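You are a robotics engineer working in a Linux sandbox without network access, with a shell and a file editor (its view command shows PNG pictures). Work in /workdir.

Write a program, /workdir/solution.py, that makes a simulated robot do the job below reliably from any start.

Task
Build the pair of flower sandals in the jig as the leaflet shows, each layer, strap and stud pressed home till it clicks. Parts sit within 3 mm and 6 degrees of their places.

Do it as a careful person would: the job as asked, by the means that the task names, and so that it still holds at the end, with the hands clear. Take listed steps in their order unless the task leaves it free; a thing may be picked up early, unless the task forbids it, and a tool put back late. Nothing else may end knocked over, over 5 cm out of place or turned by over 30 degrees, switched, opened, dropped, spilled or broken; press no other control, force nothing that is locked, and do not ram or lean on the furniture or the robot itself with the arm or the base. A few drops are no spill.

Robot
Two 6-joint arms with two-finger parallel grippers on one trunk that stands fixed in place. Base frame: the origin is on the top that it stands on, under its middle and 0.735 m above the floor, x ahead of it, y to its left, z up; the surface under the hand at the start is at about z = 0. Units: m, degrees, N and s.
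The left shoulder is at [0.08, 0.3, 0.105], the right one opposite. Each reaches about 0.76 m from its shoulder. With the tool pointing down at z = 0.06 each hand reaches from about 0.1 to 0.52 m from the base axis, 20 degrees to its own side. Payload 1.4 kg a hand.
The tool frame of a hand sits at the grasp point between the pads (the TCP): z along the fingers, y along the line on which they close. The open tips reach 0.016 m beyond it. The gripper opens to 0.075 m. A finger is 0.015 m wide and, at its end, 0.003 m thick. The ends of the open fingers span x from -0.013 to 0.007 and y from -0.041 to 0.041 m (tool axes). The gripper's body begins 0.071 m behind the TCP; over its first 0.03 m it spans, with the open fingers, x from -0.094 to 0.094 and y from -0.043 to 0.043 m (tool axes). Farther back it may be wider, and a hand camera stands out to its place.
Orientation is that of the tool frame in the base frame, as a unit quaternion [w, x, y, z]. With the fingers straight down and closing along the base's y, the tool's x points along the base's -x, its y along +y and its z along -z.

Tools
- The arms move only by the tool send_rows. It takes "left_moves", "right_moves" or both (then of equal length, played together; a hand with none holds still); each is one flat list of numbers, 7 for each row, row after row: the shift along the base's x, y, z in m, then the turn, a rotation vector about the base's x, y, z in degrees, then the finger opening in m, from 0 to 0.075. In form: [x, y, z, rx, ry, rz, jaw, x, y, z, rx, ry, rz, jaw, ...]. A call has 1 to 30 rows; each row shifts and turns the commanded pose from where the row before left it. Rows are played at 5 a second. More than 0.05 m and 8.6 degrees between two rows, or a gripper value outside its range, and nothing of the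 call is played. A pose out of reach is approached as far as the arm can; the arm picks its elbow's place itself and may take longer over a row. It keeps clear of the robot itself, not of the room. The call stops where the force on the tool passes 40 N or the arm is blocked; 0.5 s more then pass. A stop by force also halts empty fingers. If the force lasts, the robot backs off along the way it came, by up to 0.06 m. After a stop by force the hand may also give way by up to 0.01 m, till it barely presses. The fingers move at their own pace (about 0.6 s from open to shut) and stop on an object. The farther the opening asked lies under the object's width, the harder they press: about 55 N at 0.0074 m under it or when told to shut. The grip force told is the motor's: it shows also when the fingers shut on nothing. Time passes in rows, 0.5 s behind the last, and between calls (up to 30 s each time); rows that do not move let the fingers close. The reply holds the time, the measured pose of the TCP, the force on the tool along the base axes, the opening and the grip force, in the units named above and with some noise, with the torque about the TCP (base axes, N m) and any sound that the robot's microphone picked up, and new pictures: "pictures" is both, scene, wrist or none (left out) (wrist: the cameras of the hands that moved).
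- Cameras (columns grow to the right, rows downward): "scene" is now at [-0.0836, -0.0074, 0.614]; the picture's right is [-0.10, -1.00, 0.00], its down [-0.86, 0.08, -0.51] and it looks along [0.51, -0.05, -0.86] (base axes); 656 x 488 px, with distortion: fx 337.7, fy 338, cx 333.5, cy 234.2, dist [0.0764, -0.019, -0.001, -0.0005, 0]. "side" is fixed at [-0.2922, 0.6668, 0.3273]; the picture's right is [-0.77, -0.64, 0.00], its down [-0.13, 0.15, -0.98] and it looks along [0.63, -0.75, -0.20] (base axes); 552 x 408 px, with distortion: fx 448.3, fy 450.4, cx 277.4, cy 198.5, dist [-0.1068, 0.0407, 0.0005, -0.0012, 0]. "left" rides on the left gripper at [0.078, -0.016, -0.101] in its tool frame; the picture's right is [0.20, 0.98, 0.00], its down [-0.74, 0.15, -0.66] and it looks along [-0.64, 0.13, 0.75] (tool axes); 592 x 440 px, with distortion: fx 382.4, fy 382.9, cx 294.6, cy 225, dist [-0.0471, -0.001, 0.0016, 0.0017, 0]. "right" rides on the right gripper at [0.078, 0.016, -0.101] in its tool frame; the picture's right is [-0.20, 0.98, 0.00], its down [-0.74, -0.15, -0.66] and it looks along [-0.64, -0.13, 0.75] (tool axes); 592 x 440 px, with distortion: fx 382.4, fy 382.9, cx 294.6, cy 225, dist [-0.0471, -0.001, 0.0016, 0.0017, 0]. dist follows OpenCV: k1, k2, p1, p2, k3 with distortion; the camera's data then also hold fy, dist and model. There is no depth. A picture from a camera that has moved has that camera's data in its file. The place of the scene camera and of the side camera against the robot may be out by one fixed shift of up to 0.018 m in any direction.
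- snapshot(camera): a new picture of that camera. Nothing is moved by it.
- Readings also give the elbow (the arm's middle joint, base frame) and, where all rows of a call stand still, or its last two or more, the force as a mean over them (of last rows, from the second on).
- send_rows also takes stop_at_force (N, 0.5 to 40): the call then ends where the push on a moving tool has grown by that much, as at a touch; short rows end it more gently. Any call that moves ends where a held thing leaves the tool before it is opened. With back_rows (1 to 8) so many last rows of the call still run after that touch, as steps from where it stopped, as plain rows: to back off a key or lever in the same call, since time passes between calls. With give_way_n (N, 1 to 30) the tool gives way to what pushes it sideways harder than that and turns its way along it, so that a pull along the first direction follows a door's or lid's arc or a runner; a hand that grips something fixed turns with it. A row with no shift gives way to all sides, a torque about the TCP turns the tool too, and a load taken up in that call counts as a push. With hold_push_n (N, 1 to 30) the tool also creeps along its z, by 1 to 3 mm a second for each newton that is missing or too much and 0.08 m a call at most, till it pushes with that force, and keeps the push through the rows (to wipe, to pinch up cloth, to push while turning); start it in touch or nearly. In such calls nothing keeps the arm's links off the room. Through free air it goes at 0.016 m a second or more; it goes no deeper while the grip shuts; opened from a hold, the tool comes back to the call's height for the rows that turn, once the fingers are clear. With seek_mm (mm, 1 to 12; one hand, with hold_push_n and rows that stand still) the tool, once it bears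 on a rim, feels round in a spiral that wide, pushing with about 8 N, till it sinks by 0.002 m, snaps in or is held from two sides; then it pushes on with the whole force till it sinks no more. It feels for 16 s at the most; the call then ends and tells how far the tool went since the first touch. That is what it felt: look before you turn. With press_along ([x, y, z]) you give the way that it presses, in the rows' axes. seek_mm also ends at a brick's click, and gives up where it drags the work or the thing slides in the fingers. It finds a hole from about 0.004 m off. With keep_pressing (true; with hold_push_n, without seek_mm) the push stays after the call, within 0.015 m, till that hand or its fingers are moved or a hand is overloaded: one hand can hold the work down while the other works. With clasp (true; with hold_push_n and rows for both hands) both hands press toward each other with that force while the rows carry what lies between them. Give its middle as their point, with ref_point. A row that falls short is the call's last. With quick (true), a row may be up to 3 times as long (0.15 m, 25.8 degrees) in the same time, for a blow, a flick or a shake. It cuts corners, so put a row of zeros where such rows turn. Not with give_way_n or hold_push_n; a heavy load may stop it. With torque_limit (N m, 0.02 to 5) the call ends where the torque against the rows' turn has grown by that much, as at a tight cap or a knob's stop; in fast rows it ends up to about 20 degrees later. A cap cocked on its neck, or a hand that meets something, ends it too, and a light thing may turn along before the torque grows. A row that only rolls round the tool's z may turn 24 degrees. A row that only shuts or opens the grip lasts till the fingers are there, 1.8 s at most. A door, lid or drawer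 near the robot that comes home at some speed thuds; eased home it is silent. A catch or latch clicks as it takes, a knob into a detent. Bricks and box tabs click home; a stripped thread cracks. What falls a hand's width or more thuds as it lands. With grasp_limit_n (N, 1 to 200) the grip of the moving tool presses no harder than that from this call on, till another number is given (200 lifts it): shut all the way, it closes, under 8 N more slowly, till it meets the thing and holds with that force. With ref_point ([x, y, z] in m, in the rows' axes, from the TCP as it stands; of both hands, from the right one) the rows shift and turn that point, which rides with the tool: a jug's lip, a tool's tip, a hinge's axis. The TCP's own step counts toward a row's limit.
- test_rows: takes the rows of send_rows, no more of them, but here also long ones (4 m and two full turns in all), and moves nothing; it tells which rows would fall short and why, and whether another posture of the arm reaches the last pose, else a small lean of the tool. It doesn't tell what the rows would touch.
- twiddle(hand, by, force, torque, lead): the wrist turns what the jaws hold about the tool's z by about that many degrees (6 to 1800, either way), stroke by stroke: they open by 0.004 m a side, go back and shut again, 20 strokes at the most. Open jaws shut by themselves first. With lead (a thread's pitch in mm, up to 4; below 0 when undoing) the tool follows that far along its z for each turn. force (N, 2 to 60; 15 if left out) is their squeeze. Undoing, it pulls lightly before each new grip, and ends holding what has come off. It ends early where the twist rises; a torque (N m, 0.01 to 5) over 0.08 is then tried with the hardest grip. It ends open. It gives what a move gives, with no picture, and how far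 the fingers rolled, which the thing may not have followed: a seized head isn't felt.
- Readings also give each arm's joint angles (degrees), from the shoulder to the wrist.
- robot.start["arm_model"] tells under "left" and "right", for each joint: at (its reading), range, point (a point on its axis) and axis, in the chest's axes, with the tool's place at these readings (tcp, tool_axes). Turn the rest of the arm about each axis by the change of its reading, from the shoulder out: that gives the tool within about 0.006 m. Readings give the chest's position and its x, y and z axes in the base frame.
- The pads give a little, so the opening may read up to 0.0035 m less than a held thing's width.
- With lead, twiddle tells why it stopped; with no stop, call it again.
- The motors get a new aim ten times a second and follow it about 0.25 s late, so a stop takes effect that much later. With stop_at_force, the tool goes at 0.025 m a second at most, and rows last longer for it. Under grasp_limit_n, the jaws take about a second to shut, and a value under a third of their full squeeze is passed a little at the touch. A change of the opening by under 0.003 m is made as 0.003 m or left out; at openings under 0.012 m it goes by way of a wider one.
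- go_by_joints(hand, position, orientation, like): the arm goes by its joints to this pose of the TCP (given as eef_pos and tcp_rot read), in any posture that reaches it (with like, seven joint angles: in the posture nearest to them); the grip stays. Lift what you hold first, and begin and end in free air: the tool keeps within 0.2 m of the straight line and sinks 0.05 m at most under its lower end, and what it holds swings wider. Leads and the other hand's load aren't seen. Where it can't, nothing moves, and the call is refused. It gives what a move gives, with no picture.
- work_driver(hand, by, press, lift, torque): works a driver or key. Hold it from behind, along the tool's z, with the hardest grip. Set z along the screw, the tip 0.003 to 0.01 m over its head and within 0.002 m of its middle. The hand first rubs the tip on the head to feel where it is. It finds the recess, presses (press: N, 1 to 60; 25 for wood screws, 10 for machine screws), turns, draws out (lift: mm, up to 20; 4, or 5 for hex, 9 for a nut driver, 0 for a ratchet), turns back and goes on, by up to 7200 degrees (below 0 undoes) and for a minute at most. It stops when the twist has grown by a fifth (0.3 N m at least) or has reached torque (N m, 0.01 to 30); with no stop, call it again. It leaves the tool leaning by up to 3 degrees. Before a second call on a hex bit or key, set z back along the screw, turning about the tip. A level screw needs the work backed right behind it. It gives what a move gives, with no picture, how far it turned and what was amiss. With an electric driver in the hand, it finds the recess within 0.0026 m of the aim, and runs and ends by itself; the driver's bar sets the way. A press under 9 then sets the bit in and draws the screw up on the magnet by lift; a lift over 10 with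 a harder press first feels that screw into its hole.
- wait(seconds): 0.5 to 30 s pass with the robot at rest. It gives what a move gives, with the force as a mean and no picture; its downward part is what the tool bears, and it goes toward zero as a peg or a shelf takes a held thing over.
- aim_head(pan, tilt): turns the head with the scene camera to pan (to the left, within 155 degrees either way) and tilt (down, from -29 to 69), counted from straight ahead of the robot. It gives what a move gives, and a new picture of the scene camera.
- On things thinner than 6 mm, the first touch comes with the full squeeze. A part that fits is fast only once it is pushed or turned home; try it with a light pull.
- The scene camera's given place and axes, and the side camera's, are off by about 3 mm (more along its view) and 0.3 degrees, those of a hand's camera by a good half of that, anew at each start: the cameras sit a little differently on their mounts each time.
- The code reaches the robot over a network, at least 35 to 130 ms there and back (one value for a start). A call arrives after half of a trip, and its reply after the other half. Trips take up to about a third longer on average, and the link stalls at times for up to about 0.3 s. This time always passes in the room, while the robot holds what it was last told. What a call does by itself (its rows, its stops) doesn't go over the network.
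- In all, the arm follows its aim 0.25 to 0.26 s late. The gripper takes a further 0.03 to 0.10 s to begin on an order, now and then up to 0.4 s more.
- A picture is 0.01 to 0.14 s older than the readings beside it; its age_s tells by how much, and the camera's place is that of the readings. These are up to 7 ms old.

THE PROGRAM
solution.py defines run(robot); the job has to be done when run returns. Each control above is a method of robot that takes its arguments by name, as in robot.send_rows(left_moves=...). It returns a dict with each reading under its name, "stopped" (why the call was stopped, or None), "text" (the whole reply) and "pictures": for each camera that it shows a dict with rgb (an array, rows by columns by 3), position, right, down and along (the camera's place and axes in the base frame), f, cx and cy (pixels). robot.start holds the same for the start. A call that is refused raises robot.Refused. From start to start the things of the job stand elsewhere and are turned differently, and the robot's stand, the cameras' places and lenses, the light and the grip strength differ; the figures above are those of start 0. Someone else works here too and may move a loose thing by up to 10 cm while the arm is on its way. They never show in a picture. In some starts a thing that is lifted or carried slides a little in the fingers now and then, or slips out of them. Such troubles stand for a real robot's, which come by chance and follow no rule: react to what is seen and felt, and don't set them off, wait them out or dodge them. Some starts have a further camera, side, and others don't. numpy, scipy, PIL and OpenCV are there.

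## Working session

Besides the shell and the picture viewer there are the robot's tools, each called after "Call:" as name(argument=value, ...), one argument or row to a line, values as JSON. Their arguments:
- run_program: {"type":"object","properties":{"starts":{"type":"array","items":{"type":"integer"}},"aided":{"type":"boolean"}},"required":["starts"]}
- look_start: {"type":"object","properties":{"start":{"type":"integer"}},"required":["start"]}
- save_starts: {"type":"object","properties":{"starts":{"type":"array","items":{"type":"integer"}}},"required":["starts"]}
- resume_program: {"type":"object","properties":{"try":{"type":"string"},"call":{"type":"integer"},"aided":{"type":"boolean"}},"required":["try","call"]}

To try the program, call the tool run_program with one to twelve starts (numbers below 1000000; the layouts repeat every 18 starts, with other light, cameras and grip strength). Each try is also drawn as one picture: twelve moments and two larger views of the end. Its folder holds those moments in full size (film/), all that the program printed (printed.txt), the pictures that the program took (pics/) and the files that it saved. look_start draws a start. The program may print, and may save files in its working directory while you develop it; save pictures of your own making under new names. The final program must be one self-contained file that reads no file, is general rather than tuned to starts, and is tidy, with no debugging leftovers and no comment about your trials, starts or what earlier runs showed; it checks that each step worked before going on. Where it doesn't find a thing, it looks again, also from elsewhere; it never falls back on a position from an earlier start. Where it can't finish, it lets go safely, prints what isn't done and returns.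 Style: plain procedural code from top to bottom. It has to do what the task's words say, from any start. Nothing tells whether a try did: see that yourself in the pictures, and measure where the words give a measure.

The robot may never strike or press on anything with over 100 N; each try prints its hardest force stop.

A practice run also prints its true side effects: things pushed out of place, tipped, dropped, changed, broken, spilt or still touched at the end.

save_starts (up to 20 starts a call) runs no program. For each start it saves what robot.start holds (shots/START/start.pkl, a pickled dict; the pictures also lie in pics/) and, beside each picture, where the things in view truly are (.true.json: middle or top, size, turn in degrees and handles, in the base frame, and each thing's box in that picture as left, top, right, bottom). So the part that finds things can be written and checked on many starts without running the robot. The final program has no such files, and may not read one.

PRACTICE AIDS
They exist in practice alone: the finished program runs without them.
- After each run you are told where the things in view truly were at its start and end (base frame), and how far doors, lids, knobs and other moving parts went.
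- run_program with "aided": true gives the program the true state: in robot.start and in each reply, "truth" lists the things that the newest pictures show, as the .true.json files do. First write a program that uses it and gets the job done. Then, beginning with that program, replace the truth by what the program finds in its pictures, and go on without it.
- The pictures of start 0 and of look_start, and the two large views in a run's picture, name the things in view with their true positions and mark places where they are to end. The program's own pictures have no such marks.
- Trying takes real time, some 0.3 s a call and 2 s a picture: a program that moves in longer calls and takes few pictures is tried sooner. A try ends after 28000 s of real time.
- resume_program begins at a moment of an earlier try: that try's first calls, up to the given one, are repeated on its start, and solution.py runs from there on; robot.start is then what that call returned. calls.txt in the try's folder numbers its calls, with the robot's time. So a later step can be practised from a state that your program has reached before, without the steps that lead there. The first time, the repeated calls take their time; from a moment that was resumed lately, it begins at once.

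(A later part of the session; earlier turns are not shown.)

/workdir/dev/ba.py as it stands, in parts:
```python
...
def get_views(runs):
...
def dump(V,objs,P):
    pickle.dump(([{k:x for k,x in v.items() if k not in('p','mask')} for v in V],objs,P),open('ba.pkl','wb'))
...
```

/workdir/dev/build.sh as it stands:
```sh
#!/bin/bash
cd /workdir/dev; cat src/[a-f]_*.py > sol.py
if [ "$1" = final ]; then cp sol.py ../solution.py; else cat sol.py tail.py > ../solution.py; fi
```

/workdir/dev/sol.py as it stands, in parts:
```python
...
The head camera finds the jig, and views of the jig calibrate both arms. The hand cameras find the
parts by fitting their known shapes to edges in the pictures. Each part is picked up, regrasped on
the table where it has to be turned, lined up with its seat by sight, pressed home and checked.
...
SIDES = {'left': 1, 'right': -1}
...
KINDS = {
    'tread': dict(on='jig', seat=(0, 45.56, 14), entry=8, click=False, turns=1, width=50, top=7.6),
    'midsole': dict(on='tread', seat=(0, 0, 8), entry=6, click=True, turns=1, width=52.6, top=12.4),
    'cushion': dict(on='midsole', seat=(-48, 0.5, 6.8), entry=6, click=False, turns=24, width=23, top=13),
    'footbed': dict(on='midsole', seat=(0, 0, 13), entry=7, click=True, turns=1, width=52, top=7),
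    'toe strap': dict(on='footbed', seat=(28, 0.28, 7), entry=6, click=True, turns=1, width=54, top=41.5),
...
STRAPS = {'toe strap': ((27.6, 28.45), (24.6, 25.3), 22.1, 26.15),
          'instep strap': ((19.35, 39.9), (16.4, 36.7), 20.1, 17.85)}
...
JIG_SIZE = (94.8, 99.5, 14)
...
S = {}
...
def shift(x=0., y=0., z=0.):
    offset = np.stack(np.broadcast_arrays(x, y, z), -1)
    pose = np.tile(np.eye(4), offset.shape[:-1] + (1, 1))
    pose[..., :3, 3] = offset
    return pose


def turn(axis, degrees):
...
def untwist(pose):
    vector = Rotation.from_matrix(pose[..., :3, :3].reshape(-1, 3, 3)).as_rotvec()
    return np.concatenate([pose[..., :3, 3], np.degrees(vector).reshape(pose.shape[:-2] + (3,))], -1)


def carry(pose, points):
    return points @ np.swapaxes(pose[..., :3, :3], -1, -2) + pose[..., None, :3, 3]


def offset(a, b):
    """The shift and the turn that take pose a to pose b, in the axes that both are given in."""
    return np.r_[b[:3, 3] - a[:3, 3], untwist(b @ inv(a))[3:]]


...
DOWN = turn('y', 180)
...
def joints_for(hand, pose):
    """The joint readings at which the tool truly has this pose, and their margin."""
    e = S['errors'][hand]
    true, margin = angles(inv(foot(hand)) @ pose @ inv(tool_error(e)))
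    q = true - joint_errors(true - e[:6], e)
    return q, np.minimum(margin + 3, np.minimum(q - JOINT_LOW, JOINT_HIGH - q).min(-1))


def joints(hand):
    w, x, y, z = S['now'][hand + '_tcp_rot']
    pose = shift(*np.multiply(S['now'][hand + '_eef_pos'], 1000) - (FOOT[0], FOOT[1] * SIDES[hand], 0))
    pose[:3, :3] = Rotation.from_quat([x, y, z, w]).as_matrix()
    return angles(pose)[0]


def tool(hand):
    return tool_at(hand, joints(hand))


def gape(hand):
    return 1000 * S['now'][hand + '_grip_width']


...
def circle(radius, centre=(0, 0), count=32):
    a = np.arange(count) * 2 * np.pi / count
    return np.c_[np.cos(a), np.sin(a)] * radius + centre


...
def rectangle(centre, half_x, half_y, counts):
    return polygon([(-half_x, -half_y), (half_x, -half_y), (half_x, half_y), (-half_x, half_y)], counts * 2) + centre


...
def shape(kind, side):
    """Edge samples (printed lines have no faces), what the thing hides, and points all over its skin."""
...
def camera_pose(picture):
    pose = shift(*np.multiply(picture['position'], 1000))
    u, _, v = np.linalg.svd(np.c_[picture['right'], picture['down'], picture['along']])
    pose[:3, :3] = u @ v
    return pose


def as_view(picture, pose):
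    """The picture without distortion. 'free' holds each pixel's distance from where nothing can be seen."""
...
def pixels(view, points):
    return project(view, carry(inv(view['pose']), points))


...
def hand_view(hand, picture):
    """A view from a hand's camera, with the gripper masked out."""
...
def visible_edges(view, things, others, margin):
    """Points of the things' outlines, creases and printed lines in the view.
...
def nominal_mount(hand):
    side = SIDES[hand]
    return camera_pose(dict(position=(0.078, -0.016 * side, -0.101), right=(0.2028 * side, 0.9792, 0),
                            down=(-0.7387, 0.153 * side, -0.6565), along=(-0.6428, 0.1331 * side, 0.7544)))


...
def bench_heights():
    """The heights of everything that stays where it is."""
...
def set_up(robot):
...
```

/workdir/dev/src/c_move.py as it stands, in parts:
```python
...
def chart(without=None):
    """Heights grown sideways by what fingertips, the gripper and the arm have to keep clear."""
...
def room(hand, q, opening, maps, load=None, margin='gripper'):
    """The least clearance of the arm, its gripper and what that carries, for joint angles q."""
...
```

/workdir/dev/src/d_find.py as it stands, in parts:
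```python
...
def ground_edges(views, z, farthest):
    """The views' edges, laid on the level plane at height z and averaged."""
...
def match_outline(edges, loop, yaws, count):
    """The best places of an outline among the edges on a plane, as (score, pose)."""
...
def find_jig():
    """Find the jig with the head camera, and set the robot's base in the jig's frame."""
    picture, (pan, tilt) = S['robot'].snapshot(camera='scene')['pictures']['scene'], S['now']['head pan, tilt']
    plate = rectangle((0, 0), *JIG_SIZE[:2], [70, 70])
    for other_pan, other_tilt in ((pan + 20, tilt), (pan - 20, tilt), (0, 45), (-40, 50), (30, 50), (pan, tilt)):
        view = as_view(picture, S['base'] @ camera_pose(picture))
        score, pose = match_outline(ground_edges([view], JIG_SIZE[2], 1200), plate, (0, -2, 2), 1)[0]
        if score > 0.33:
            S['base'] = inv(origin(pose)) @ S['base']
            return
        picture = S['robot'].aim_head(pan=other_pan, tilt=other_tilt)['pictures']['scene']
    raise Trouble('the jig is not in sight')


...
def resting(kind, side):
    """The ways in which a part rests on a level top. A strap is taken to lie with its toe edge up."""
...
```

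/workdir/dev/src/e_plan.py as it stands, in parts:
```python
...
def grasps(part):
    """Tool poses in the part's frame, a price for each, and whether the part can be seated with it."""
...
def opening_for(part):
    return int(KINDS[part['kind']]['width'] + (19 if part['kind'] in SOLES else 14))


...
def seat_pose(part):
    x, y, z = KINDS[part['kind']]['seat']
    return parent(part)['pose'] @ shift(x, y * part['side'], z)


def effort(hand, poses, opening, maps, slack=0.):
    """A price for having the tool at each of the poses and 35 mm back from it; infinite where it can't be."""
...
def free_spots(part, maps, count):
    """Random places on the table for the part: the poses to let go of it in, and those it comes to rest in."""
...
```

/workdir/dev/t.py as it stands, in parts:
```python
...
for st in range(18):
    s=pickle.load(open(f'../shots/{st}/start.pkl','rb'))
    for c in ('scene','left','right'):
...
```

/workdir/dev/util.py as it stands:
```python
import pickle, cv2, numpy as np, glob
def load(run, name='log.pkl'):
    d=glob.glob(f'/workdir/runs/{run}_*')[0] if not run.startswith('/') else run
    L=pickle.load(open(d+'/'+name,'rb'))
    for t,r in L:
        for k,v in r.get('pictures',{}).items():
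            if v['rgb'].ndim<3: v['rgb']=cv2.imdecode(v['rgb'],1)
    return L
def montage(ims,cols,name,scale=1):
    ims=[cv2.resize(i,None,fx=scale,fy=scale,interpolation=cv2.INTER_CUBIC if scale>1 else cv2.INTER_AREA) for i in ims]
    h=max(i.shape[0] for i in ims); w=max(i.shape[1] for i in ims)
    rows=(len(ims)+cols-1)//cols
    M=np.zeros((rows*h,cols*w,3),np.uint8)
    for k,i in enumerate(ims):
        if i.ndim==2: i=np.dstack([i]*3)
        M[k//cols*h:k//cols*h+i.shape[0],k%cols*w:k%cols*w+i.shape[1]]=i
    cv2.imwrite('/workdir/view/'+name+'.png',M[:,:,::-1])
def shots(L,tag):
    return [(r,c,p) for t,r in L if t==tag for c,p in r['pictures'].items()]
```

```bash
cd /workdir/dev; cat > tail.py <<'EOF'


# ================= development only
import pickle, time, traceback, os
np.set_printoptions(precision=1, suppress=True, linewidth=220)
REC = dict(n=0, depth=0, snaps=0, on=True, trace=None, replies=None, states=None, t0=time.time())
OPT = dict()
#OPTS


def note(*words):
    line = f"{REC['n']:4d} {S['now']['clock'] if 'now' in S else 0:6.1f} " + '  ' * REC['depth'] + ' '.join(str(w) for w in words)
    if REC['trace']:
        REC['trace'].write(line + '\n'); REC['trace'].flush()
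    else:
        print(line)


class Spy:
    def __init__(self, robot):
        self.r, self.start, self.Refused = robot, robot.start, robot.Refused

    def __getattr__(self, name):
        def call(**kw):
            reply = getattr(self.r, name)(**kw)
            REC['n'] += 1
            if REC['replies']:
                slim = dict(reply, pictures={c: {k: v for k, v in p.items() if k != 'rgb'} for c, p in reply.get('pictures', {}).items()})
                pickle.dump((REC['n'], name, kw, slim), REC['replies']); REC['replies'].flush()
            if reply.get('stopped') or reply.get('heard') or 'out of reach' in reply['text']:
                note('!!', reply.get('stopped'), reply.get('heard'), 'OOR' * ('out of reach' in reply['text']))
            return reply
        return call


def brief(x):
    if isinstance(x, dict):
        if 'name' in x: return x['name']
        if 'quality' in x: return f"q={x['quality']:.2f} n={x['seen']} {x['twist']}"
        if 'grip' in x: return f"{x['hand']} grip {untwist(x['grip'] @ DOWN)} seating {x['seating']}"
        if 'rgb' in x: return 'view'
        return 'dict'
    if isinstance(x, np.ndarray):
        return str(untwist(x)) if x.shape == (4, 4) else str(x) if x.size <= 6 else f'array{x.shape}'
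    if isinstance(x, (list, tuple)): return f'[{len(x)}]'
    if isinstance(x, float): return f'{x:.2f}'
    return getattr(x, '__name__', str(x))


def snapshot(name, args):
    if REC['states']:
        state = {k: v for k, v in S.items() if k not in ('robot', 'bench', 'blank')}
        state['now'] = {k: v for k, v in S['now'].items() if k != 'pictures'}
        REC['index'].append((REC['n'], name, REC['states'].tell()))
        pickle.dump((state, args), REC['states']); REC['states'].flush()
        pickle.dump(REC['index'], open('index.pkl', 'wb'))


def traced(name, enter, keep, after=None):
    inner = globals()[name]

    def outer(*args, **kw):
        if keep: snapshot(name, args)
        if enter: note(name, *[brief(a) for a in args])
        REC['depth'] += enter
        t = time.process_time()
        try:
            result = inner(*args, **kw)
        except Trouble as trouble:
            REC['depth'] -= enter
            if not hasattr(trouble, 'told'): note('TROUBLE', name, trouble)
            trouble.told = 1
            raise
        REC['depth'] -= enter
        t = time.process_time() - t
        if after: after(result, args, t)
        return result
    outer.__name__ = name
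    globals()[name] = outer


def truth_of(part):
    at = (inv(S['base']) @ part['pose'])[:3, 3] if part['pose'] is not None else np.zeros(3)
    word = {'tread': 'tread', 'midsole': 'midsole', 'flower': 'strap flower'}.get(part['kind'], part['kind'])
    near = [t for t in S['now'].get('truth') or [] if word in t['name']]
    if near:
        t = min(near, key=lambda t: norm(np.array(t['centre'][:2]) * 1000 - at[:2]))
        return f"truth {np.array(t['centre']) * 1000} yaw {t['yaw']} tilt {t['tilt']} z {t['foot_top_z']} | mine {at}"
    return ''


def after_fit(result, args, t):
    if REC.get('fits', True): note('fit', args[1][0]['kind'], len(args[1]), brief(result))


def hush(name):
    inner = globals()[name]

    def outer(*args, **kw):
        before, REC['fits'] = REC.get('fits', True), False
        try: return inner(*args, **kw)
        finally: REC['fits'] = before
    globals()[name] = outer


def after_go(result, args, t):
    note('go', offset(tool(args[0]), args[1]), 'z', round(args[1][2, 3], 1), 'F', np.array(S['now'][args[0] + '_ft_force']))


def after_push(result, args, t):
    note('push', args[1], tool(args[0])[:3, 3], 'F', np.array(S['now'][args[0] + '_ft_force']), 'w', round(gape(args[0]), 1))


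def after_identify(result, args, t):
    note(f'identify {t:.1f}s')
    for part in S['parts']:
        if not part['home']: note('  ', part['name'], 'LOST' if part['lost'] else untwist(part['pose']))


hush('identify'); hush('learn_from_soles')
traced('fit', 0, 0, after_fit)
traced('go', 0, 0, after_go)
traced('push', 0, 0, after_push)
traced('identify', 0, 0, after_identify)
traced('set_fingers', 0, 0, lambda r, a, t: note('fingers', a[1], '->', round(gape(a[0]), 1), S['now'][a[0] + '_finger_force']))
traced('travel', 0, 0, lambda r, a, t: note('travel', a[0], a[1], f'{t:.1f}s'))
traced('find_jig', 1, 1, lambda r, a, t: note('base', S['base'][:3, 3]))
traced('calibrate', 1, 1, lambda r, a, t: note('errors', S['errors'][a[0]]))
traced('learn_from_soles', 0, 0, lambda r, a, t: [note('errors', S['errors'][h], f'{t:.1f}s') for h in SIDES])
traced('plan', 0, 1, lambda r, a, t: note('plan', brief(r), f'{t:.1f}s'))
traced('locate', 0, 1, lambda r, a, t: note('located', brief(r), truth_of(a[1])))
traced('aim_at_seat', 0, 1, lambda r, a, t: note('aim', offset(tool(S['held']['hand']), r), 'slip', untwist(S['held']['grip'] @ S['held']['pose'])))
traced('inspect', 0, 1, lambda r, a, t: note('inspect', r, 'clicked', S['clicked'], truth_of(a[1])))
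for _name in ('take_stock', 'survey', 'search', 'fit_part', 'pick', 'put_down', 'seat', 'insert', 'deliver', 'press_with_fingertips', 'back_off', 'stand_down'):
    traced(_name, 1, 1)
_run = run


def run(robot):
    REC.update(trace=open('trace.txt', 'w'), replies=open('replies.pkl', 'wb'), states=open('states.pkl', 'wb'), index=[], t0=time.time())
    pickle.dump(robot.start, open('start.pkl', 'wb'))
    try:
        if OPT.get('resume'):
            resume(Spy(robot))
        else:
            _run(Spy(robot))
    except Exception:
        note(traceback.format_exc()); print(traceback.format_exc()[-1500:])
    note('cpu', time.process_time(), 'wall', time.time() - REC['t0'])
EOF
./build.sh; cat > lab.py <<'EOF'
"""Offline tools: import the dev build, restore states, replay calls, draw overlays."""
import sys, pickle, glob, json, importlib.util, cv2, numpy as np
src = open('/workdir/dev/sol.py').read() + open('/workdir/dev/tail.py').read()
open('/tmp/soldev.py', 'w').write(src)
exec(compile(src, '/tmp/soldev.py', 'exec'), globals())
from util import montage, load

def rundir(run): return sorted(glob.glob(f'/workdir/runs/{int(run):03d}_*'))[0]
def replies(run):
    out = {}
    with open(rundir(run) + '/replies.pkl', 'rb') as f:
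        while True:
            try: n, name, kw, r = pickle.load(f)
            except Exception: break
            out[n] = (name, kw, r)
    return out
def picture(run, n, cam, meta):
    path = glob.glob(rundir(run) + f'/pics/{n:03d}_{cam}.png')
    return dict(meta, rgb=cv2.imread(path[0])[:, :, ::-1].copy())
class Replay:
    class Refused(Exception): pass
    def __init__(self, run, n=0):
        self.run, self.R = run, replies(run); REC['n'] = n
        self.start = pickle.load(open(rundir(run) + '/start.pkl', 'rb'))
    def reply(self, n):
        r = self.R[n][2]
        return dict(r, pictures={c: picture(self.run, n, c, p) for c, p in r['pictures'].items()})
    def __getattr__(self, name):
        def call(**kw):
            REC['n'] += 1
            if self.R[REC['n']][0] != name or kw.get('pictures') != self.R[REC['n']][1].get('pictures'): raise EOFError(f"replay diverges at {REC['n']}")
            return self.reply(REC['n'])
        return call
def index(run): return pickle.load(open(rundir(run) + '/index.pkl', 'rb'))
def restore(run, n, name=None):
    """State at the last entry of the named function at or before call n."""
    k = [e for e in index(run) if e[0] <= n and name in (None, e[1])][-1]
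    with open(rundir(run) + '/states.pkl', 'rb') as f:
        f.seek(k[2]); state, args = pickle.load(f)
    robot = Replay(run, k[0])
    S.clear(); S.update(state, robot=robot)
    now = S['now']; S['now'] = dict(robot.start)
    S['blank'] = {h: hand_view(h, robot.start['pictures'][h]) for h in SIDES} if all(h in robot.start['pictures'] for h in SIDES) else None
    S['now'] = now; S['bench'] = bench_heights()
    return args
def view_at(run, n):
    r = S['robot'].reply(n); S['now'].update(r); (h, p), = r['pictures'].items()
    return hand_view(h, p)
def overlay(view, things, others=(), scale=2, box=None, colour=(0, 255, 0), im=None):
    if im is None: im = cv2.resize(view['rgb'].clip(0, 255).astype(np.uint8), None, fx=scale, fy=scale, interpolation=cv2.INTER_CUBIC)
    pts = visible_edges(view, things, others, 2)[0]
    for u, v in (pixels(view, pts) + 0.5) * scale - 0.5: cv2.circle(im, (int(round(u)), int(round(v))), 1, colour, -1) if scale > 2 else im.__setitem__((int(round(min(v, im.shape[0]-1))), int(round(min(u, im.shape[1]-1)))), colour)
    if box: im = im[box[1] * scale:box[3] * scale, box[0] * scale:box[2] * scale]
    return im
class Still:
    class Refused(Exception): pass
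    def __init__(self, start): self.start = start
    def snapshot(self, camera): return dict(self.start)
    def aim_head(self, **kw): raise EOFError
def shot(n): return pickle.load(open(f'/workdir/shots/{n}/start.pkl', 'rb'))
EOF
cat > t1.py <<'EOF'
from lab import *
import time
J=pickle.load(open('jigs.pkl','rb')); print(J[0] if not isinstance(J,dict) else list(J.items())[0])
REC['fits']=True
for n in range(18):
    t=time.time(); set_up(Still(shot(n)))
    print(n,[ (untwist(inv(nominal_mount(h))@S['mount'][h])) for h in SIDES], round(time.time()-t,1))
EOF
python t1.py 2>&1 | cut -c1-200 | tail -60
```

```text
(0, (0.75, 0, 0.306, -0.046))
   0    0.0 fit finger 2 q=0.96 n=126 [ 2.4  1.  -1.5  0.   0.   0. ]
   0    0.0 fit finger 2 q=0.95 n=128 [-0.5  0.1  0.2  0.   0.1  0.1]
0 [array([-2.4, -1. ,  1.5, -0. , -0. , -0. ]), array([ 0.5, -0.1, -0.2, -0. , -0.1, -0.1])] 0.2
   0    0.0 fit finger 2 q=0.95 n=123 [-0.5  2.6 -3.1  0.1 -0.1 -0.1]
   0    0.0 fit finger 2 q=0.95 n=128 [-1.   0.6 -0.1  0.1 -0.  -0.1]
1 [array([ 0.5, -2.6,  3.1, -0.1,  0.1,  0.1]), array([ 1. , -0.6,  0.1, -0.1,  0. ,  0.1])] 0.2
   0    0.0 fit finger 2 q=0.94 n=128 [-0.3 -1.4 -3.  -0.  -0.  -0. ]
   0    0.0 fit finger 2 q=0.98 n=129 [-1.5  0.7  0.6  0.  -0.   0. ]
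2 [array([0.3, 1.4, 3. , 0. , 0. , 0. ]), array([ 1.5, -0.7, -0.6, -0. ,  0. , -0. ])] 0.2
   0    0.0 fit finger 2 q=0.93 n=126 [ 0.7  0.7 -2.5 -0.   0.   0. ]
   0    0.0 fit finger 2 q=0.90 n=126 [ 0.8  1.6 -1.1  0.  -0.  -0.1]
3 [array([-0.7, -0.7,  2.5,  0. , -0. , -0. ]), array([-0.8, -1.6,  1.1, -0. ,  0. ,  0.1])] 0.2
   0    0.0 fit finger 2 q=0.87 n=126 [ 0.   1.7 -1.2  0.1 -0.1 -0.2]
   0    0.0 fit finger 2 q=0.84 n=128 [-0.7  0.8  0.9  0.1  0.1  0.1]
4 [array([-0. , -1.7,  1.2, -0.1,  0.1,  0.2]), array([ 0.7, -0.8, -0.9, -0.1, -0.1, -0.1])] 0.2
   0    0.0 fit finger 2 q=0.95 n=130 [-1.2 -0.6  1.9  0.1 -0.1 -0.1]
   0    0.0 fit finger 2 q=0.94 n=129 [-0.6 -1.  -2.9  0.   0.   0. ]
5 [array([ 1.2,  0.6, -1.9, -0.1,  0.1,  0.1]), array([ 0.6,  1.1,  2.9, -0. , -0. , -0. ])] 0.2
   0    0.0 fit finger 2 q=0.97 n=128 [ 0.2 -0.1 -0.8 -0.   0.1  0.2]
   0    0.0 fit finger 2 q=0.96 n=128 [ 0.9  0.6 -0.5  0.   0.  -0.1]
6 [array([-0.2,  0.1,  0.8,  0. , -0.1, -0.2]), array([-0.9, -0.6,  0.5, -0. , -0. ,  0.1])] 0.2
   0    0.0 fit finger 2 q=0.88 n=128 [ 1.7 -0.1 -2.7  0.1 -0.1 -0.2]
   0    0.0 fit finger 2 q=0.91 n=128 [-2.3  0.4 -2.5  0.  -0.   0. ]
7 [array([-1.7,  0.1,  2.7, -0.1,  0.1,  0.2]), array([ 2.3, -0.3,  2.5, -0. ,  0. , -0. ])] 0.2
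   0    0.0 fit finger 2 q=0.94 n=131 [-0.2 -1.   1.8  0.  -0.  -0.1]
   0    0.0 fit finger 2 q=0.98 n=130 [-0.5  0.7  3.5  0.1  0.  -0. ]
8 [array([ 0.2,  1. , -1.8, -0. ,  0. ,  0.1]), array([ 0.5, -0.7, -3.5, -0.1, -0. ,  0. ])] 0.2
   0    0.0 fit finger 2 q=0.95 n=128 [ 1.2  0.5 -0.2  0.  -0.1 -0.1]
   0    0.0 fit finger 2 q=0.89 n=130 [-1.4  0.4  1.2  0.1  0.   0.1]
9 [array([-1.2, -0.5,  0.3, -0. ,  0.1,  0.1]), array([ 1.4, -0.4, -1.2, -0.1, -0. , -0.1])] 0.2
   0    0.0 fit finger 2 q=0.91 n=128 [ 0.7  0.1 -1.2  0.1 -0.  -0.1]
   0    0.0 fit finger 2 q=0.95 n=129 [-1.2 -0.9 -1.3 -0.  -0.1 -0.1]
10 [array([-0.7, -0.1,  1.2, -0.1,  0. ,  0.1]), array([1.2, 0.9, 1.3, 0. , 0.1, 0.1])] 0.2
   0    0.0 fit finger 2 q=0.97 n=128 [-1.3 -0.3 -0.7  0.1 -0.  -0.1]
   0    0.0 fit finger 2 q=0.98 n=129 [-1.6 -1.1 -3.5  0.   0.   0.1]
11 [array([ 1.3,  0.3,  0.7, -0.1,  0. ,  0.1]), array([ 1.6,  1.1,  3.5, -0. , -0. , -0.1])] 0.2
   0    0.0 fit finger 2 q=0.95 n=128 [-0.1  0.6  2.3 -0.1  0.   0.1]
   0    0.0 fit finger 2 q=0.81 n=129 [-2.5  1.   3.   0.  -0.  -0. ]
12 [array([ 0.1, -0.6, -2.3,  0.1, -0. , -0.1]), array([ 2.5, -1. , -3. , -0. ,  0. ,  0. ])] 0.2
   0    0.0 fit finger 2 q=0.98 n=128 [-1.9  1.2  1.2  0.  -0.   0. ]
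   0    0.0 fit finger 2 q=0.98 n=128 [-0.9  0.8  0.8 -0.   0.   0. ]
13 [array([ 1.9, -1.3, -1.2, -0. ,  0. , -0. ]), array([ 0.9, -0.8, -0.8,  0. , -0. , -0. ])] 0.2
   0    0.0 fit finger 2 q=0.99 n=127 [ 1.5  1.9  0.6  0.1 -0.  -0. ]
   0    0.0 fit finger 2 q=0.95 n=128 [ 0.3 -0.2 -0.6  0.  -0.  -0.1]
14 [array([-1.5, -1.9, -0.6, -0.1,  0. ,  0. ]), array([-0.3,  0.2,  0.6, -0. ,  0. ,  0.1])] 0.2
   0    0.0 fit finger 2 q=0.80 n=130 [ 2.2  0.2  1.   0.1 -0.  -0.1]
   0    0.0 fit finger 2 q=0.94 n=127 [ 1.6  0.6 -1.9  0.1 -0.  -0.1]
15 [array([-2.2, -0.2, -1. , -0.1,  0. ,  0.1]), array([-1.6, -0.6,  1.9, -0.1,  0. ,  0.1])] 0.2
   0    0.0 fit finger 2 q=0.99 n=128 [-0.7  1.1  1.3  0.   0.   0.1]
   0    0.0 fit finger 2 q=0.98 n=127 [ 1.2  1.1  0.  -0.   0.  -0. ]
16 [array([ 0.7, -1.1, -1.3, -0. , -0. , -0.1]), array([-1.2, -1.1, -0. ,  0. , -0. ,  0. ])] 0.2
   0    0.0 fit finger 2 q=0.98 n=128 [-0.9  1.1  0.2  0.   0.1  0.1]
   0    0.0 fit finger 2 q=0.87 n=129 [ 1.4 -0.4  2.6  0.   0.   0. ]
17 [array([ 0.9, -1.1, -0.2, -0. , -0.1, -0.1]), array([-1.4,  0.4, -2.6, -0. , -0. , -0. ])] 0.2
```

```bash
cd /workdir/dev; cat > t2.py <<'EOF'
from lab import *
import time
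J=pickle.load(open('jigs.pkl','rb'))
REC['fits']=False
for n in range(18):
    set_up(Still(shot(n)))
    p=S['now']['pictures']['scene']; t=time.time()
    view = as_view(p, S['base'] @ camera_pose(p)); plate = rectangle((0, 0), *JIG_SIZE[:2], [70, 70])
    m=match_outline(ground_edges([view], JIG_SIZE[2], 1200), plate, (0, -2, 2), 3)
    print(n,[round(float(s),2) for s,_ in m], (inv(S['base'])@m[0][1])[:2,3], J[n], round(time.time()-t,1))
EOF
python t2.py 2>&1 | cut -c1-200 | tail -30; sed -n 1,60p ba.py
```

```text
0 [0.71, 0.34, 0.34] [305.  -47.5] (0.75, 0, 0.306, -0.046) 0.1
1 [0.67, 0.41, 0.38] [310. -35.] (0.73, 0, 0.312, -0.034) 0.1
2 [0.7, 0.44, 0.43] [ 305.  -332.5] (0.73, 0, 0.302, -0.334) 0.0
3 [0.7, 0.39, 0.39] [ 267.5 -200. ] (0.78, 0, 0.266, -0.2) 0.0
4 [0.71, 0.4, 0.38] [ 257.5 -145. ] (0.79, 0, 0.258, -0.146) 0.0
5 [0.71, 0.41, 0.4] [305. -30.] (0.75, 0, 0.3, -0.028) 0.0
6 [0.73, 0.37, 0.36] [300.  -47.5] (0.77, 0, 0.3, -0.048) 0.0
7 [0.68, 0.41, 0.4] [305.  -52.5] (0.73, 0, 0.306, -0.05) 0.0
8 [0.68, 0.34, 0.33] [310.  -32.5] (0.71, 0, 0.306, -0.034) 0.0
9 [0.7, 0.38, 0.35] [297.5 -42.5] (0.76, 0, 0.298, -0.042) 0.0
10 [0.64, 0.35, 0.31] [312.5  15. ] (0.68, 0, 0.314, 0.016) 0.1
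11 [0.47, 0.42, 0.41] [322.5 177.5] (0.46, 0, 0.308, -0.34) 0.1
12 [0.73, 0.44, 0.39] [ 302.5 -125. ] (0.77, 0, 0.304, -0.126) 0.0
13 [0.7, 0.42, 0.38] [302.5 -25. ] (0.74, 0, 0.304, -0.024) 0.0
14 [0.74, 0.36, 0.35] [302.5 -42.5] (0.77, 0, 0.302, -0.042) 0.1
15 [0.77, 0.41, 0.4] [ 305. -145.] (0.84, 0, 0.304, -0.144) 0.0
16 [0.69, 0.36, 0.35] [297.5 -42.5] (0.71, 0, 0.296, -0.042) 0.0
17 [0.66, 0.35, 0.33] [315. -45.] (0.68, 0, 0.316, -0.044) 0.0
from mesh import *
from scipy.interpolate import CubicSpline
import sys,os
np.set_printoptions(precision=2,suppress=True,linewidth=200)
NOM={h:pose(np.array([[.2028*s,-.7387,-.6428],[.9792,.153*s,.1331*s],[0,-.6565,.7544]]),[.078,-.016*s,-.101]) for h,s in (('left',1),('right',-1))}
for h in NOM:
    u,_,v=np.linalg.svd(NOM[h][:3,:3]); NOM[h][:3,:3]=u@v
FINGER=np.array([[-72,7,-62,4,27,22],[-57.3,6.9,-60,3.6,26.5,20],[-26.7,7.4,-42.1,1.8,13.3,8],[-11.7,6.9,-28.3,.8,7.6,4],[2.6,6.8,-15.6,0,5.1,2.5],[15.5,6.6,-4.2,.2,3,2]])*MM
def hand_mask(p,M,w):
    m=np.zeros(p['rgb'].shape[:2],np.uint8); m[365:]=1
    for s in (1,-1):
        R=[np.array([[xf,yi,z],[xn,yi,z],[xn,yn,z],[xf,yf,z]]) for z,xn,xf,yi,yn,yf in FINGER]
        for r in R: r[:,1]=(r[:,1]+w/2)*s
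        for a,c in zip(R,R[1:]): cv2.fillConvexPoly(m,cv2.convexHull(np.round(project(p,app(inv(M),np.vstack([a,c])))).astype(np.int32)),1)
    m[[0,-1]]=1; m[:,[0,-1]]=1
    return cv2.distanceTransform(1-m,cv2.DIST_L2,3)
def resample(P,n):
    P=np.vstack([P,P[:1]]); s=np.r_[0,np.cumsum(np.linalg.norm(np.diff(P,axis=0),axis=1))]; t=np.arange(n)*s[-1]/n
    return np.c_[np.interp(t,s,P[:,0]),np.interp(t,s,P[:,1])]
def spline(P,n): return CubicSpline(np.arange(len(P)+1),np.vstack([P,P[:1]]),bc_type='periodic')(np.arange(n)*len(P)/n)
def normals(P):
    t=unit(np.roll(P,-1,0)-np.roll(P,1,0)); return np.c_[t[:,1],-t[:,0]]
O=np.load('outline1.npy')
P0=dict(toex=[0,0,0,0,2],instepx=[0,0,0,0,2],outline=np.zeros(48),tread=[8,0,0.5],tpeg=[47,-1,-22,2,3.5,14,1],mid=[12,0],well=[-50,5,13,6],mpeg=[51,-3,3,17,1],
 bed=[7,0],hole=[-50,5,13],slots=[28,0.2,26.2,4,-15.3,2.85,17.85,4,8,1.8],
 toe=[28,27.7,25,24.7,22,6,7,26.2,1.2,15.3,2],post=[2.5,42,.7],instep=[40,19.4,37,16.4,20,6,7,17.85,1.2,22.4,2],
 cushion=[12.5,11.5,11,13],flower=[9.5,5.8,3.2,6,0],stud=[7,6,12.5,2.],
 jig=[12,-95.5,95,-101,101],jline=[0,46.3,0,0],pins=[73.2,59.2,74.2,17.5,-73.7,66.2,-71,25,76.2,-21.5,71.2,-64.5,-73.7,-27,-70.5,-68],pinshape=[4,6,10,2],screw=[86.2,91,4,1])
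P0={k:np.array(v,float) for k,v in P0.items()}
def outline(P,side,off=0,n=160):
    L=spline(O+normals(O)*P['outline'][:,None],n); L=L+normals(L)*off
    return (L*[1,side])[::side]*MM
def rect(c,a,b,ang,cnt): return polygon(np.array([[-a,-b],[a,-b],[a,b],[-a,b]])@Rz(ang)[:2,:2].T+c,cnt)
def peg(x,y,r,z0,z1,ch): return lathe(np.array([[r,z0],[r,z1-ch],[r-ch,z1]])*MM,np.array([x,y])*MM,16,along=2,tag=2,skip=(0,1)),solid([circle(r*MM,np.array([x,y])*MM)],z0*MM,(z1-ch)*MM)
def build(kind,side,P,sol=True):
    global solid
    E=[];Sd=[]
    if kind=='tread':
        h,o,c=P['tread']; L=outline(P,side,o); E+=[loft([ring(L,0),ring(L,h*MM)])]; Sd+=[solid([L],0,h*MM)]
        a,b,c,d,r,z,ch=P['tpeg']
        for x,y in ((a,b),(c,d)): e,s=peg(x,y*side,r,h,z,ch); E+=[e]; Sd+=[s]
    if kind=='mid':
        h,o=P['mid']; L=outline(P,side,o); x,y,r,z=P['well']; W=circle(r*MM,(x*MM,y*side*MM))
        E+=[loft([ring(L,0),ring(L,h*MM)]),loft([ring(W,z*MM),ring(W,h*MM)],True,tag=1)]; Sd+=[solid([L,W],0,h*MM)]
        E[-1][:40,6:9]=[0,0,1]
        x,y,r,z,ch=P['mpeg']; e,s=peg(x,y*side,r,h,z,ch); E+=[e]; Sd+=[s]
    if kind=='bed':
        h,o=P['bed']; L=outline(P,side,o); x,y,r=P['hole']; H=[circle(r*MM,(x*MM,y*side*MM))]; s=P['slots']
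        for x,y,d,ang in (s[:4],s[4:8]):
            for k in (1,-1): H+=[rect(np.array([x-ang*k,(y+d*k)*side]),s[8],s[9],0,[8,2,8,2])*MM]
        E+=[loft([ring(L,0),ring(L,h*MM)])]+[loft([ring(W,0),ring(W,h*MM)],True,tag=1,skip=(0,)) for W in H]; Sd+=[solid([L]+H,0,h*MM)]
    if kind in('toe','instep'):
        ao,bo,ai,bi,w,tl,tw,ty,tt,k0,ex=P[kind]; a=np.linspace(-np.pi/2,np.pi/2,41); k=-k0/100*side
        arc=lambda A,B,a,ex:np.c_[A*np.abs(np.cos(a))**(2/ex),B*np.sign(a)*np.abs(np.sin(a))**(2/ex)]
        # loop coords (u=height, v=-y), loft axis = x ; lying frame by rotation about u
        SH=np.eye(4); SH[2,1]=-k
        dz,pit,dal,tap,ei=P[kind+'x']; al=np.arctan(k); LIE=pose(Ry(pit)@Rx(np.degrees(al)+dal*side),[0,0,dz*MM])
        def sh(L,z): return app(LIE@SH,ring(L,z))
        L=np.vstack([arc(ao,bo,a,ex),arc(ai,bi,a[::-1],ei)])*MM
        def prism(L,h,**kw):
```

```bash
cd /workdir/dev; sed -i 's/if score > 0.33:/if score > 0.54:/' src/d_find.py; ./build.sh; cat > dry.py <<'EOF'
"""Kinematic dry run with perfect stubbed vision."""
from lab import *
import lab, time, sys
G=vars(lab)
J=pickle.load(open('jigs.pkl','rb'))
def truth_things(n):
    seen={}
    for f in glob.glob(f'/workdir/shots/{n}/pics/*.true.json'):
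        d=json.load(open(f)); d=d.get('things',d) if isinstance(d,dict) else d
        for t in d: seen[(t['name'],tuple(t['centre']))]=t
    return list(seen.values())
def truth_pose(t,kind,side):
    c=np.array(t['centre'])*1000
    if kind in STRAPS:
        arch=t['yaw']-side*(81 if kind=='toe strap' else 85.6)
        return shift(c[0],c[1],0)@turn('z',arch+180)@shift(17.5)@resting(kind,side)[0]
    return shift(c[0],c[1],12 if kind=='footbed' else 0)@turn('z',t['yaw'])
class Fake:
    class Refused(Exception): pass
    def __init__(self,n):
        self.start=shot(n); self.now=dict(self.start); self.rows=0; self.calls=0; self.pics=0; self.worst=(0,0)
    def pose(self,h):
        w,x,y,z=self.now[h+'_tcp_rot']; P=shift(*np.multiply(self.now[h+'_eef_pos'],1000)); P[:3,:3]=Rotation.from_quat([x,y,z,w]).as_matrix(); return P
    def send_rows(self,pictures=None,hold_push_n=None,**kw):
        self.calls+=1; heard=None
        for h in SIDES:
            if h+'_moves' in kw:
                P=self.pose(h); rows=np.reshape(kw[h+'_moves'],(-1,7)); assert len(rows)<=30
                for r in rows:
                    assert norm(r[:3])<=.05 and norm(r[3:6])<=8.6,r
                    P[:3,3]+=r[:3]*1000; P[:3,:3]=Rotation.from_rotvec(np.radians(r[3:6])).as_matrix()@P[:3,:3]
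                if hold_push_n: P[2,3]-=1.5; heard='snap' if hold_push_n>=10 else None
                x,y,z,w=Rotation.from_matrix(P[:3,:3]).as_quat(); self.now[h+'_tcp_rot']=[w,x,y,z]; self.now[h+'_eef_pos']=P[:3,3]/1000
                self.now[h+'_grip_width']=rows[-1,6] or KINDS[self.part['kind']]['width']/1000
                self.now['clock']+=.2*len(rows)+.6
                if pictures: self.pics+=1
                return dict(self.now,stopped=None,text='',heard=heard,pictures={h:self.start['pictures'][h]} if pictures else {})
def main(n,quiet=True):
    robot=Fake(n); REC['fits']=False; REC['n']=0; REC['trace']=open(f'/tmp/dry{n}.txt','w')
    def find_jig(): S['base']=shift(-J[n][2]*1000,(-J[n][3]*1000) if n!=11 else 340)
    def identify(views):
        T=truth_things(n)
        for part in S['parts']:
            if part['lost']:
                word={'tread':'tread','flower':'strap flower','stud':'stud'}.get(part['kind'],part['kind'])
                c=[t for t in T if word in t['name']]
                c=[t for t in c if t['name'].startswith(part['name'].split()[0])] or sorted([t for t in c if not t['name'].startswith(('left','right'))],key=lambda t:-t['centre'][1]*part['side'])
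                if not c or (len(c)==1 and part['side']<0 and not c[0]['name'].startswith('right')): part['home']=True; part['lost']=False; part['pose']=seat_pose(part); print('  unseen',part['name']); continue
                part.update(pose=S['base']@truth_pose(c[0],part['kind'],part['side']),lost=False)
                if part['kind']=='footbed': S['stands'].append(carry(part['pose'], np.mgrid[-54:55:3, -21:22:3, 0:1].reshape(3, -1).T))
    def fit(*a,**k): return dict(twist=np.zeros(6),motion=np.eye(4),told=np.eye(6)*20,quality=.9,seen=200)
    def look(hand): robot.pics+=1; return dict(S['blank'][hand],pose=tool(hand)@S['mount'][hand],q=joints(hand))
    realfit=G['fit']; realpart=G['fit_part']
    def fit_part(part):
        robot.part=part
        if not part['home']: realpart(part)
    old={k:G[k] for k in ('find_jig','identify','look','colour_share','find_mount','fit_part','fit','learn_from_soles')}
    G.update(find_jig=find_jig,identify=identify,look=look,colour_share=lambda *a:1,find_mount=lambda h,p:nominal_mount(h),fit_part=fit_part,fit=fit,learn_from_soles=lambda v:0)
    t=time.time()
    try: G['_run'](Spy(robot))
    finally: G.update(old)
    picks=sum(' pick ' in l for l in open(f'/tmp/dry{n}.txt'))
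    print(n,'calls',robot.calls,'pics',robot.pics,'clock',round(robot.now['clock']),'picks',picks,'cpu',round(time.time()-t),flush=True)
if __name__=='__main__':
    for n in map(int,sys.argv[1:]): main(n)
EOF
timeout 550 python dry.py 0 2>&1 | tail -30 | cut -c1-200
```

```text
no grasp of the left toe strap leads to its seat
no grasp of the left toe strap leads to its seat
no grasp of the left toe strap leads to its seat
no grasp of the left toe strap leads to its seat
no grasp of the left toe strap leads to its seat
no grasp of the left toe strap leads to its seat
no grasp of the left toe strap leads to its seat
no grasp of the left toe strap leads to its seat
giving up
Not done: left toe strap, right toe strap, left instep strap, right instep strap, left flower, right flower, left stud, right stud
0 calls 219 pics 84 clock 382 picks 9 cpu 7
```

```bash
cd /workdir/dev; cat > t3.py <<'EOF'
from dry import *
import dry
main(0)
part=S['parts'][8]
print(untwist(part['pose']))
maps, (grips, prices, seating), turns = chart(part), grasps(part), 1
seats = seat_pose(part)[None]
release, rest = free_spots(part, maps, 1800)
print(len(release))
def efforts(poses):
    return np.hstack([effort(hand, poses[:, None] @ grips, opening_for(part), maps) + prices / 2 for hand in SIDES])
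print('seat',efforts(seats)[0].reshape(2,-1))
print('take',efforts(part['pose'][None])[0].reshape(2,-1))
lying=np.abs(rest[:,2,2])<.5
for nm,P in (('put',release),('take',rest)):
  E=np.isfinite(efforts(P))
  print(nm,'lying',E[lying].sum(0).reshape(2,-1)); print(nm,'standing',E[~lying].sum(0).reshape(2,-1))
for h in SIDES:
    P=part['pose']@grips; q,m=joints_for(h,P); print(h,m); print(room(h,q,opening_for(part),maps,margin='tips'))
    P=seats[0]@grips[:6]; q,m=joints_for(h,P); print(h,m); print(room(h,q,opening_for(part),maps,margin='tips'))
EOF
timeout 550 python t3.py 2>&1 | tail -32 | cut -c1-220
```

```text
no grasp of the left toe strap leads to its seat
no grasp of the left toe strap leads to its seat
no grasp of the left toe strap leads to its seat
no grasp of the left toe strap leads to its seat
no grasp of the left toe strap leads to its seat
no grasp of the left toe strap leads to its seat
no grasp of the left toe strap leads to its seat
giving up
Not done: left toe strap, right toe strap, left instep strap, right instep strap, left flower, right flower, left stud, right stud
0 calls 219 pics 84 clock 382 picks 9 cpu 8
[  49.8  350.    10.9 -124.9  -20.6 -126.6]
658
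seat [[1.  inf 0.5 inf inf inf inf inf inf inf inf inf inf inf inf inf inf inf inf inf inf inf inf inf]
 [1.  inf 0.5 inf inf inf inf inf inf inf inf inf inf inf inf inf inf inf inf inf inf inf inf inf]]
take [[inf inf inf inf inf inf inf inf inf inf inf inf inf inf inf inf inf inf inf inf inf inf inf inf]
 [inf inf inf inf inf inf inf inf inf inf inf inf inf inf inf inf inf inf inf inf inf inf inf inf]]
put lying [[  0   0   0   0   0   0  41   0  49   0   0  19  88   0   0  96  65   0   0  57  65   0   0  89]
 [  0   0   0   0   0   0  62   0  75   0   0  12  95   0   0  93 110   0   0  57  52   0   0 111]]
put standing [[102  92  95  87  97  87   8  10   0   0  26  20   0   0   0   0   0   0   0   0   0   0   0   0]
 [ 98 101 110 110  93  94   4  13   0   0  26  22   0   0   0   0   0   0   0   0   0   0   0   0]]
take lying [[  0   0   0   0   0   0  40   0  49   0   0  19  88   0   0  95  65   0   0  57  65   0   0  89]
 [  0   0   0   0   0   0  60   0  75   0   0  12  95   0   0  93 110   0   0  56  53   0   0 111]]
take standing [[101  95  95  90  93  89   0   0   0   0   0   0   0   0   0   0   0   0   0   0   0   0   0   0]
 [ 94 102 104 104  94  93   0   0   0   0   0   0   0   0   0   0   0   0   0   0   0   0   0   0]]
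left [ -73.8  -64.4  -80.1  -58.   -67.4  -70.8  -57.7  -85.7  -58.2  -87.8 -101.1  -10.9  -57.3  -74.9  -97.5   33.6  -62.   -78.4 -108.7    7.4  -51.6 -110.6  -89.4   44.4]
[-195.4 -253.2 -235.  -224.  -150.4 -270.8  -82.5 -273.4  -80.5 -267.  -279.8  -94.1  -67.5 -298.7 -286.8  -67.1  -71.1 -285.5 -268.2  -81.9  -62.4 -266.2 -299.4  -57.2]
left [ 14.   -9.3  26.9 -14.3  -1.3  -5.1]
[2.5 2.5 1.9 1.9 1.8 1.8]
right [ -75.6  -69.6  -88.1  -58.   -63.5  -82.1  -38.5 -111.3  -35.6 -114.9 -124.8  -27.3   -9.2  -38.8  -37.2   -9.   -21.1 -132.2 -134.6  -18.9   -9.   -27.3  -26.5   -9. ]
[-108.5  -73.7 -107.2  -77.9 -104.2  -79.2  -41.2 -139.6  -43.7 -147.3 -122.1  -53.1  -33.5 -199.3 -182.1  -41.8  -43.7 -182.9 -150.2  -41.7  -19.2 -195.4 -201.5  -34.9]
right [ 14.1  -9.3  26.9 -14.3  -1.2  -5.2]
[2.5 2.5 1.9 1.9 1.8 1.8]
```

```bash
cd /workdir/dev; sed -n 60,200p ba.py | grep -n "def " ; cat > t4.py <<'EOF'
from ba import *
from util import *
V=get_views(['003','004']); r=restore(V)
print(type(r), len(V), V[0].keys())
tgt=np.array([.305+.035,-.040+.45,.04])
c=[]
for i,v in enumerate(V):
    p=app(inv(v['T']),tgt[None])[0]
    if p[2]>0:
        u=p[:2]/p[2]
        if abs(u[0])<.7 and -.55<u[1]<.3: c.append((np.linalg.norm(u),i))
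print(sorted(c))
EOF
python t4.py 2>&1 | tail | cut -c1-400
```

```text
1:        def prism(L,h,**kw):
36:def things(truth):
47:def visible(v,objs,models,i,margin=4):
58:def overlay(v,objs,models,s=1.5):
64:def all_models(P,objs): return {k:build(*k,P) for k in {(o['kind'],o['side']) for o in objs}}
65:def get_views(runs):
76:def twist(x): return pose(rotm(x[3:]),x[:3])
77:def coarse(v,objs,models,R=32):
97:def adjust(V,objs,P,Ls,free=(),sig=None):
139:def dump(V,objs,P):
141:def restore(V):
Traceback (most recent call last):
  File "/workdir/dev/t4.py", line 3, in <module>
    V=get_views(['003','004']); r=restore(V)
                                  ~~~~~~~^^^
  File "/workdir/dev/ba.py", line 202, in restore
    for v,w in zip(V,W): v.update(w)
                         ^^^^^^^^
AttributeError: 'list' object has no attribute 'update'
```

View /workdir/shots/0/pics/000_side.png

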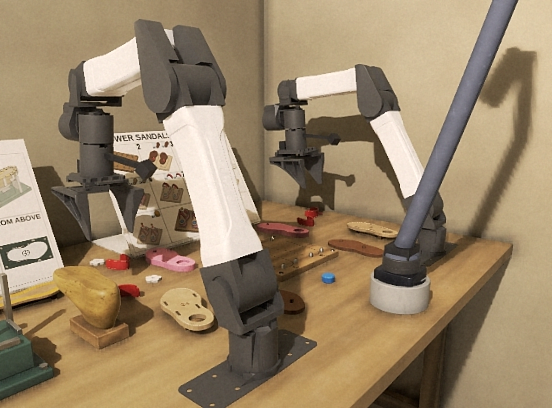

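```bash
cd /workdir/dev; sed -n 124,136p ba.py; sed -n 198,210p ba.py
```

```text
def get_views(runs):
    V=[]
    for run in runs:
        L=load(run); S['arm']={h:load_arm(L[0][1],h) for h in ('left','right')}
        for t,r in L:
            for h,p in r['pictures'].items():
                if h in NOM and t!='start':
                    M=NOM[h].copy(); M[:3,3]+=np.array({'left':[-.7,-2.4,1.5],'right':[.2,.3,.1]}[h])*MM
                    Tt=pose(quat_R(r[h+'_tcp_rot']),r[h+'_eef_pos']); Tt[:3,:3]=cam_T(p)[:3,:3]@M[:3,:3].T
                    V.append(dict(p=p,h=h,tag=t,T=Tt@M,T0=Tt@M,M=M,Tt=Tt,q=np.radians([r[h+'_joint angles'][i] for i in JOINTS]),F=r[h+'_ft_force'],mask=hand_mask(p,M,r[h+'_grip_width']).clip(0,255).astype(np.uint8)))
    return V,L[0][1]['truth']
def twist(x): return pose(rotm(x[3:]),x[:3])
def coarse(v,objs,models,R=32):
def dump(V,objs,P):
    pickle.dump(([{k:x for k,x in v.items() if k not in('p','mask')} for v in V],objs,P),open('ba.pkl','wb'))
def restore(V):
    W,objs,P=pickle.load(open('ba.pkl','rb'))
    for v,w in zip(V,W): v.update(w)
    return objs,P
```

```bash
cd /workdir/dev; cat > t4.py <<'EOF'
from ba import *
from util import *
V,tr=get_views(['003','004']); objs,P=restore(V)
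JIG=np.eye(4); JIG[:3,3]=[.3049,-.0403,0]
out=[]
for v in V:
    T=inv(JIG)@v['T']; T[:3,3]*=1000
    out.append(dict(p=v['p'],hand=v['h'],T=T,tag=v['tag'],now=None))
pickle.dump(out,open('/tmp/truthviews.pkl','wb'))
tgt=np.array([.305+.035,-.040+.45,.04])
c=[]
for i,v in enumerate(V):
    p=app(inv(v['T']),tgt[None])[0]
    if p[2]>0:
        u=p[:2]/p[2]
        if abs(u[0])<.75 and -.6<u[1]<.4: c.append(i)
print(c,[out[i]['T'][:3,3] for i in c])
montage([V[i]['p']['rgb'] for i in c[:6]],3,'last',0.8)
EOF
python t4.py 2>&1 | tail | cut -c1-600
```

```text
[3, 4, 26, 27, 28, 167, 169, 170, 172, 179, 190] [array([ 35.01, 274.24, 154.23]), array([ 92.95, 274.29, 156.41]), array([-166.35,  296.97,  182.08]), array([-126.28,  228.64,  178.09]), array([-57.72, 215.33, 181.72]), array([ -78.12, -222.03,  193.64]), array([ -74.31, -161.11,  179.27]), array([  77.07, -208.44,  147.6 ]), array([   5.  , -202.16,  127.41]), array([  82.18, -159.85,  195.35]), array([-108.77,  -94.8 ,  166.81])]
```

View /workdir/view/last.png

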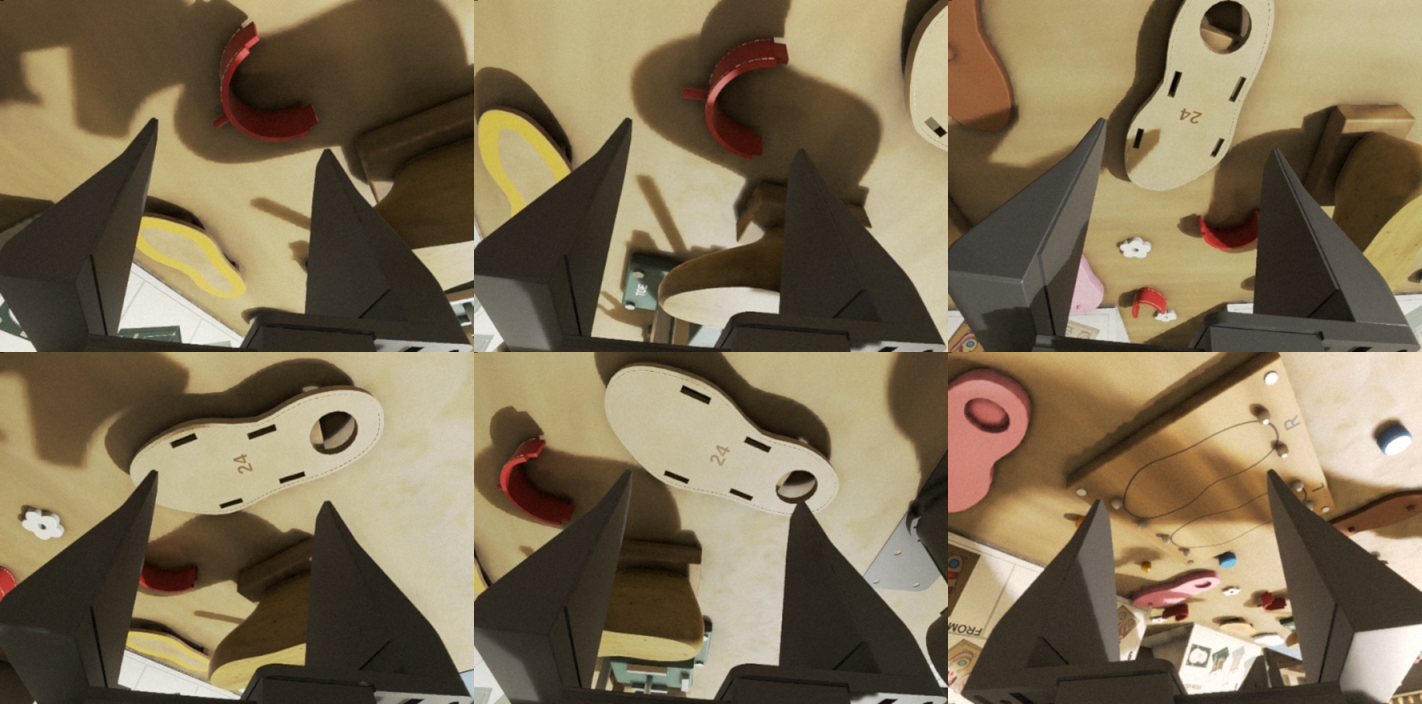

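```bash
cd /workdir/dev; cat > t5.py <<'EOF'
from lab import *
import itertools
TV=pickle.load(open('/tmp/truthviews.pkl','rb')); J=pickle.load(open('jigs.pkl','rb'))
boxes=eval(sys.argv[1])
views=[as_view(TV[i]['p'],TV[i]['T']) for i in (3,4,26,27,28)]
for n,c in ((0,'side'),(0,'scene'),(2,'scene'),(11,'scene')):
    p=shot(n)['pictures'][c]; views.append(as_view(p,shift(-J[n][2]*1000,-J[n][3]*1000)@camera_pose(p)))
ims=[]
for v in views:
    im=(255*(v['rgb']/255)**.7).astype(np.uint8).copy()
    for b,col in zip(boxes,[(0,255,0),(255,0,255),(0,255,255)]):
        C=np.array(list(itertools.product(b[:2],b[2:4],b[4:6])),float)
        for i in range(8):
            for j in range(i):
                if bin(i^j).count('1')==1:
                    a,c=pixels(v,C[[i,j]]).clip(-3000,3000).astype(int); cv2.line(im,tuple(map(int,a)),tuple(map(int,c)),col,1)
    ims.append(im[:440,:592])
montage(ims,3,'last',0.85)
EOF
python t5.py "[(-30,40,420,480,0,20),(-50,120,425,490,20,100)]"
```

```text
(no output)
```

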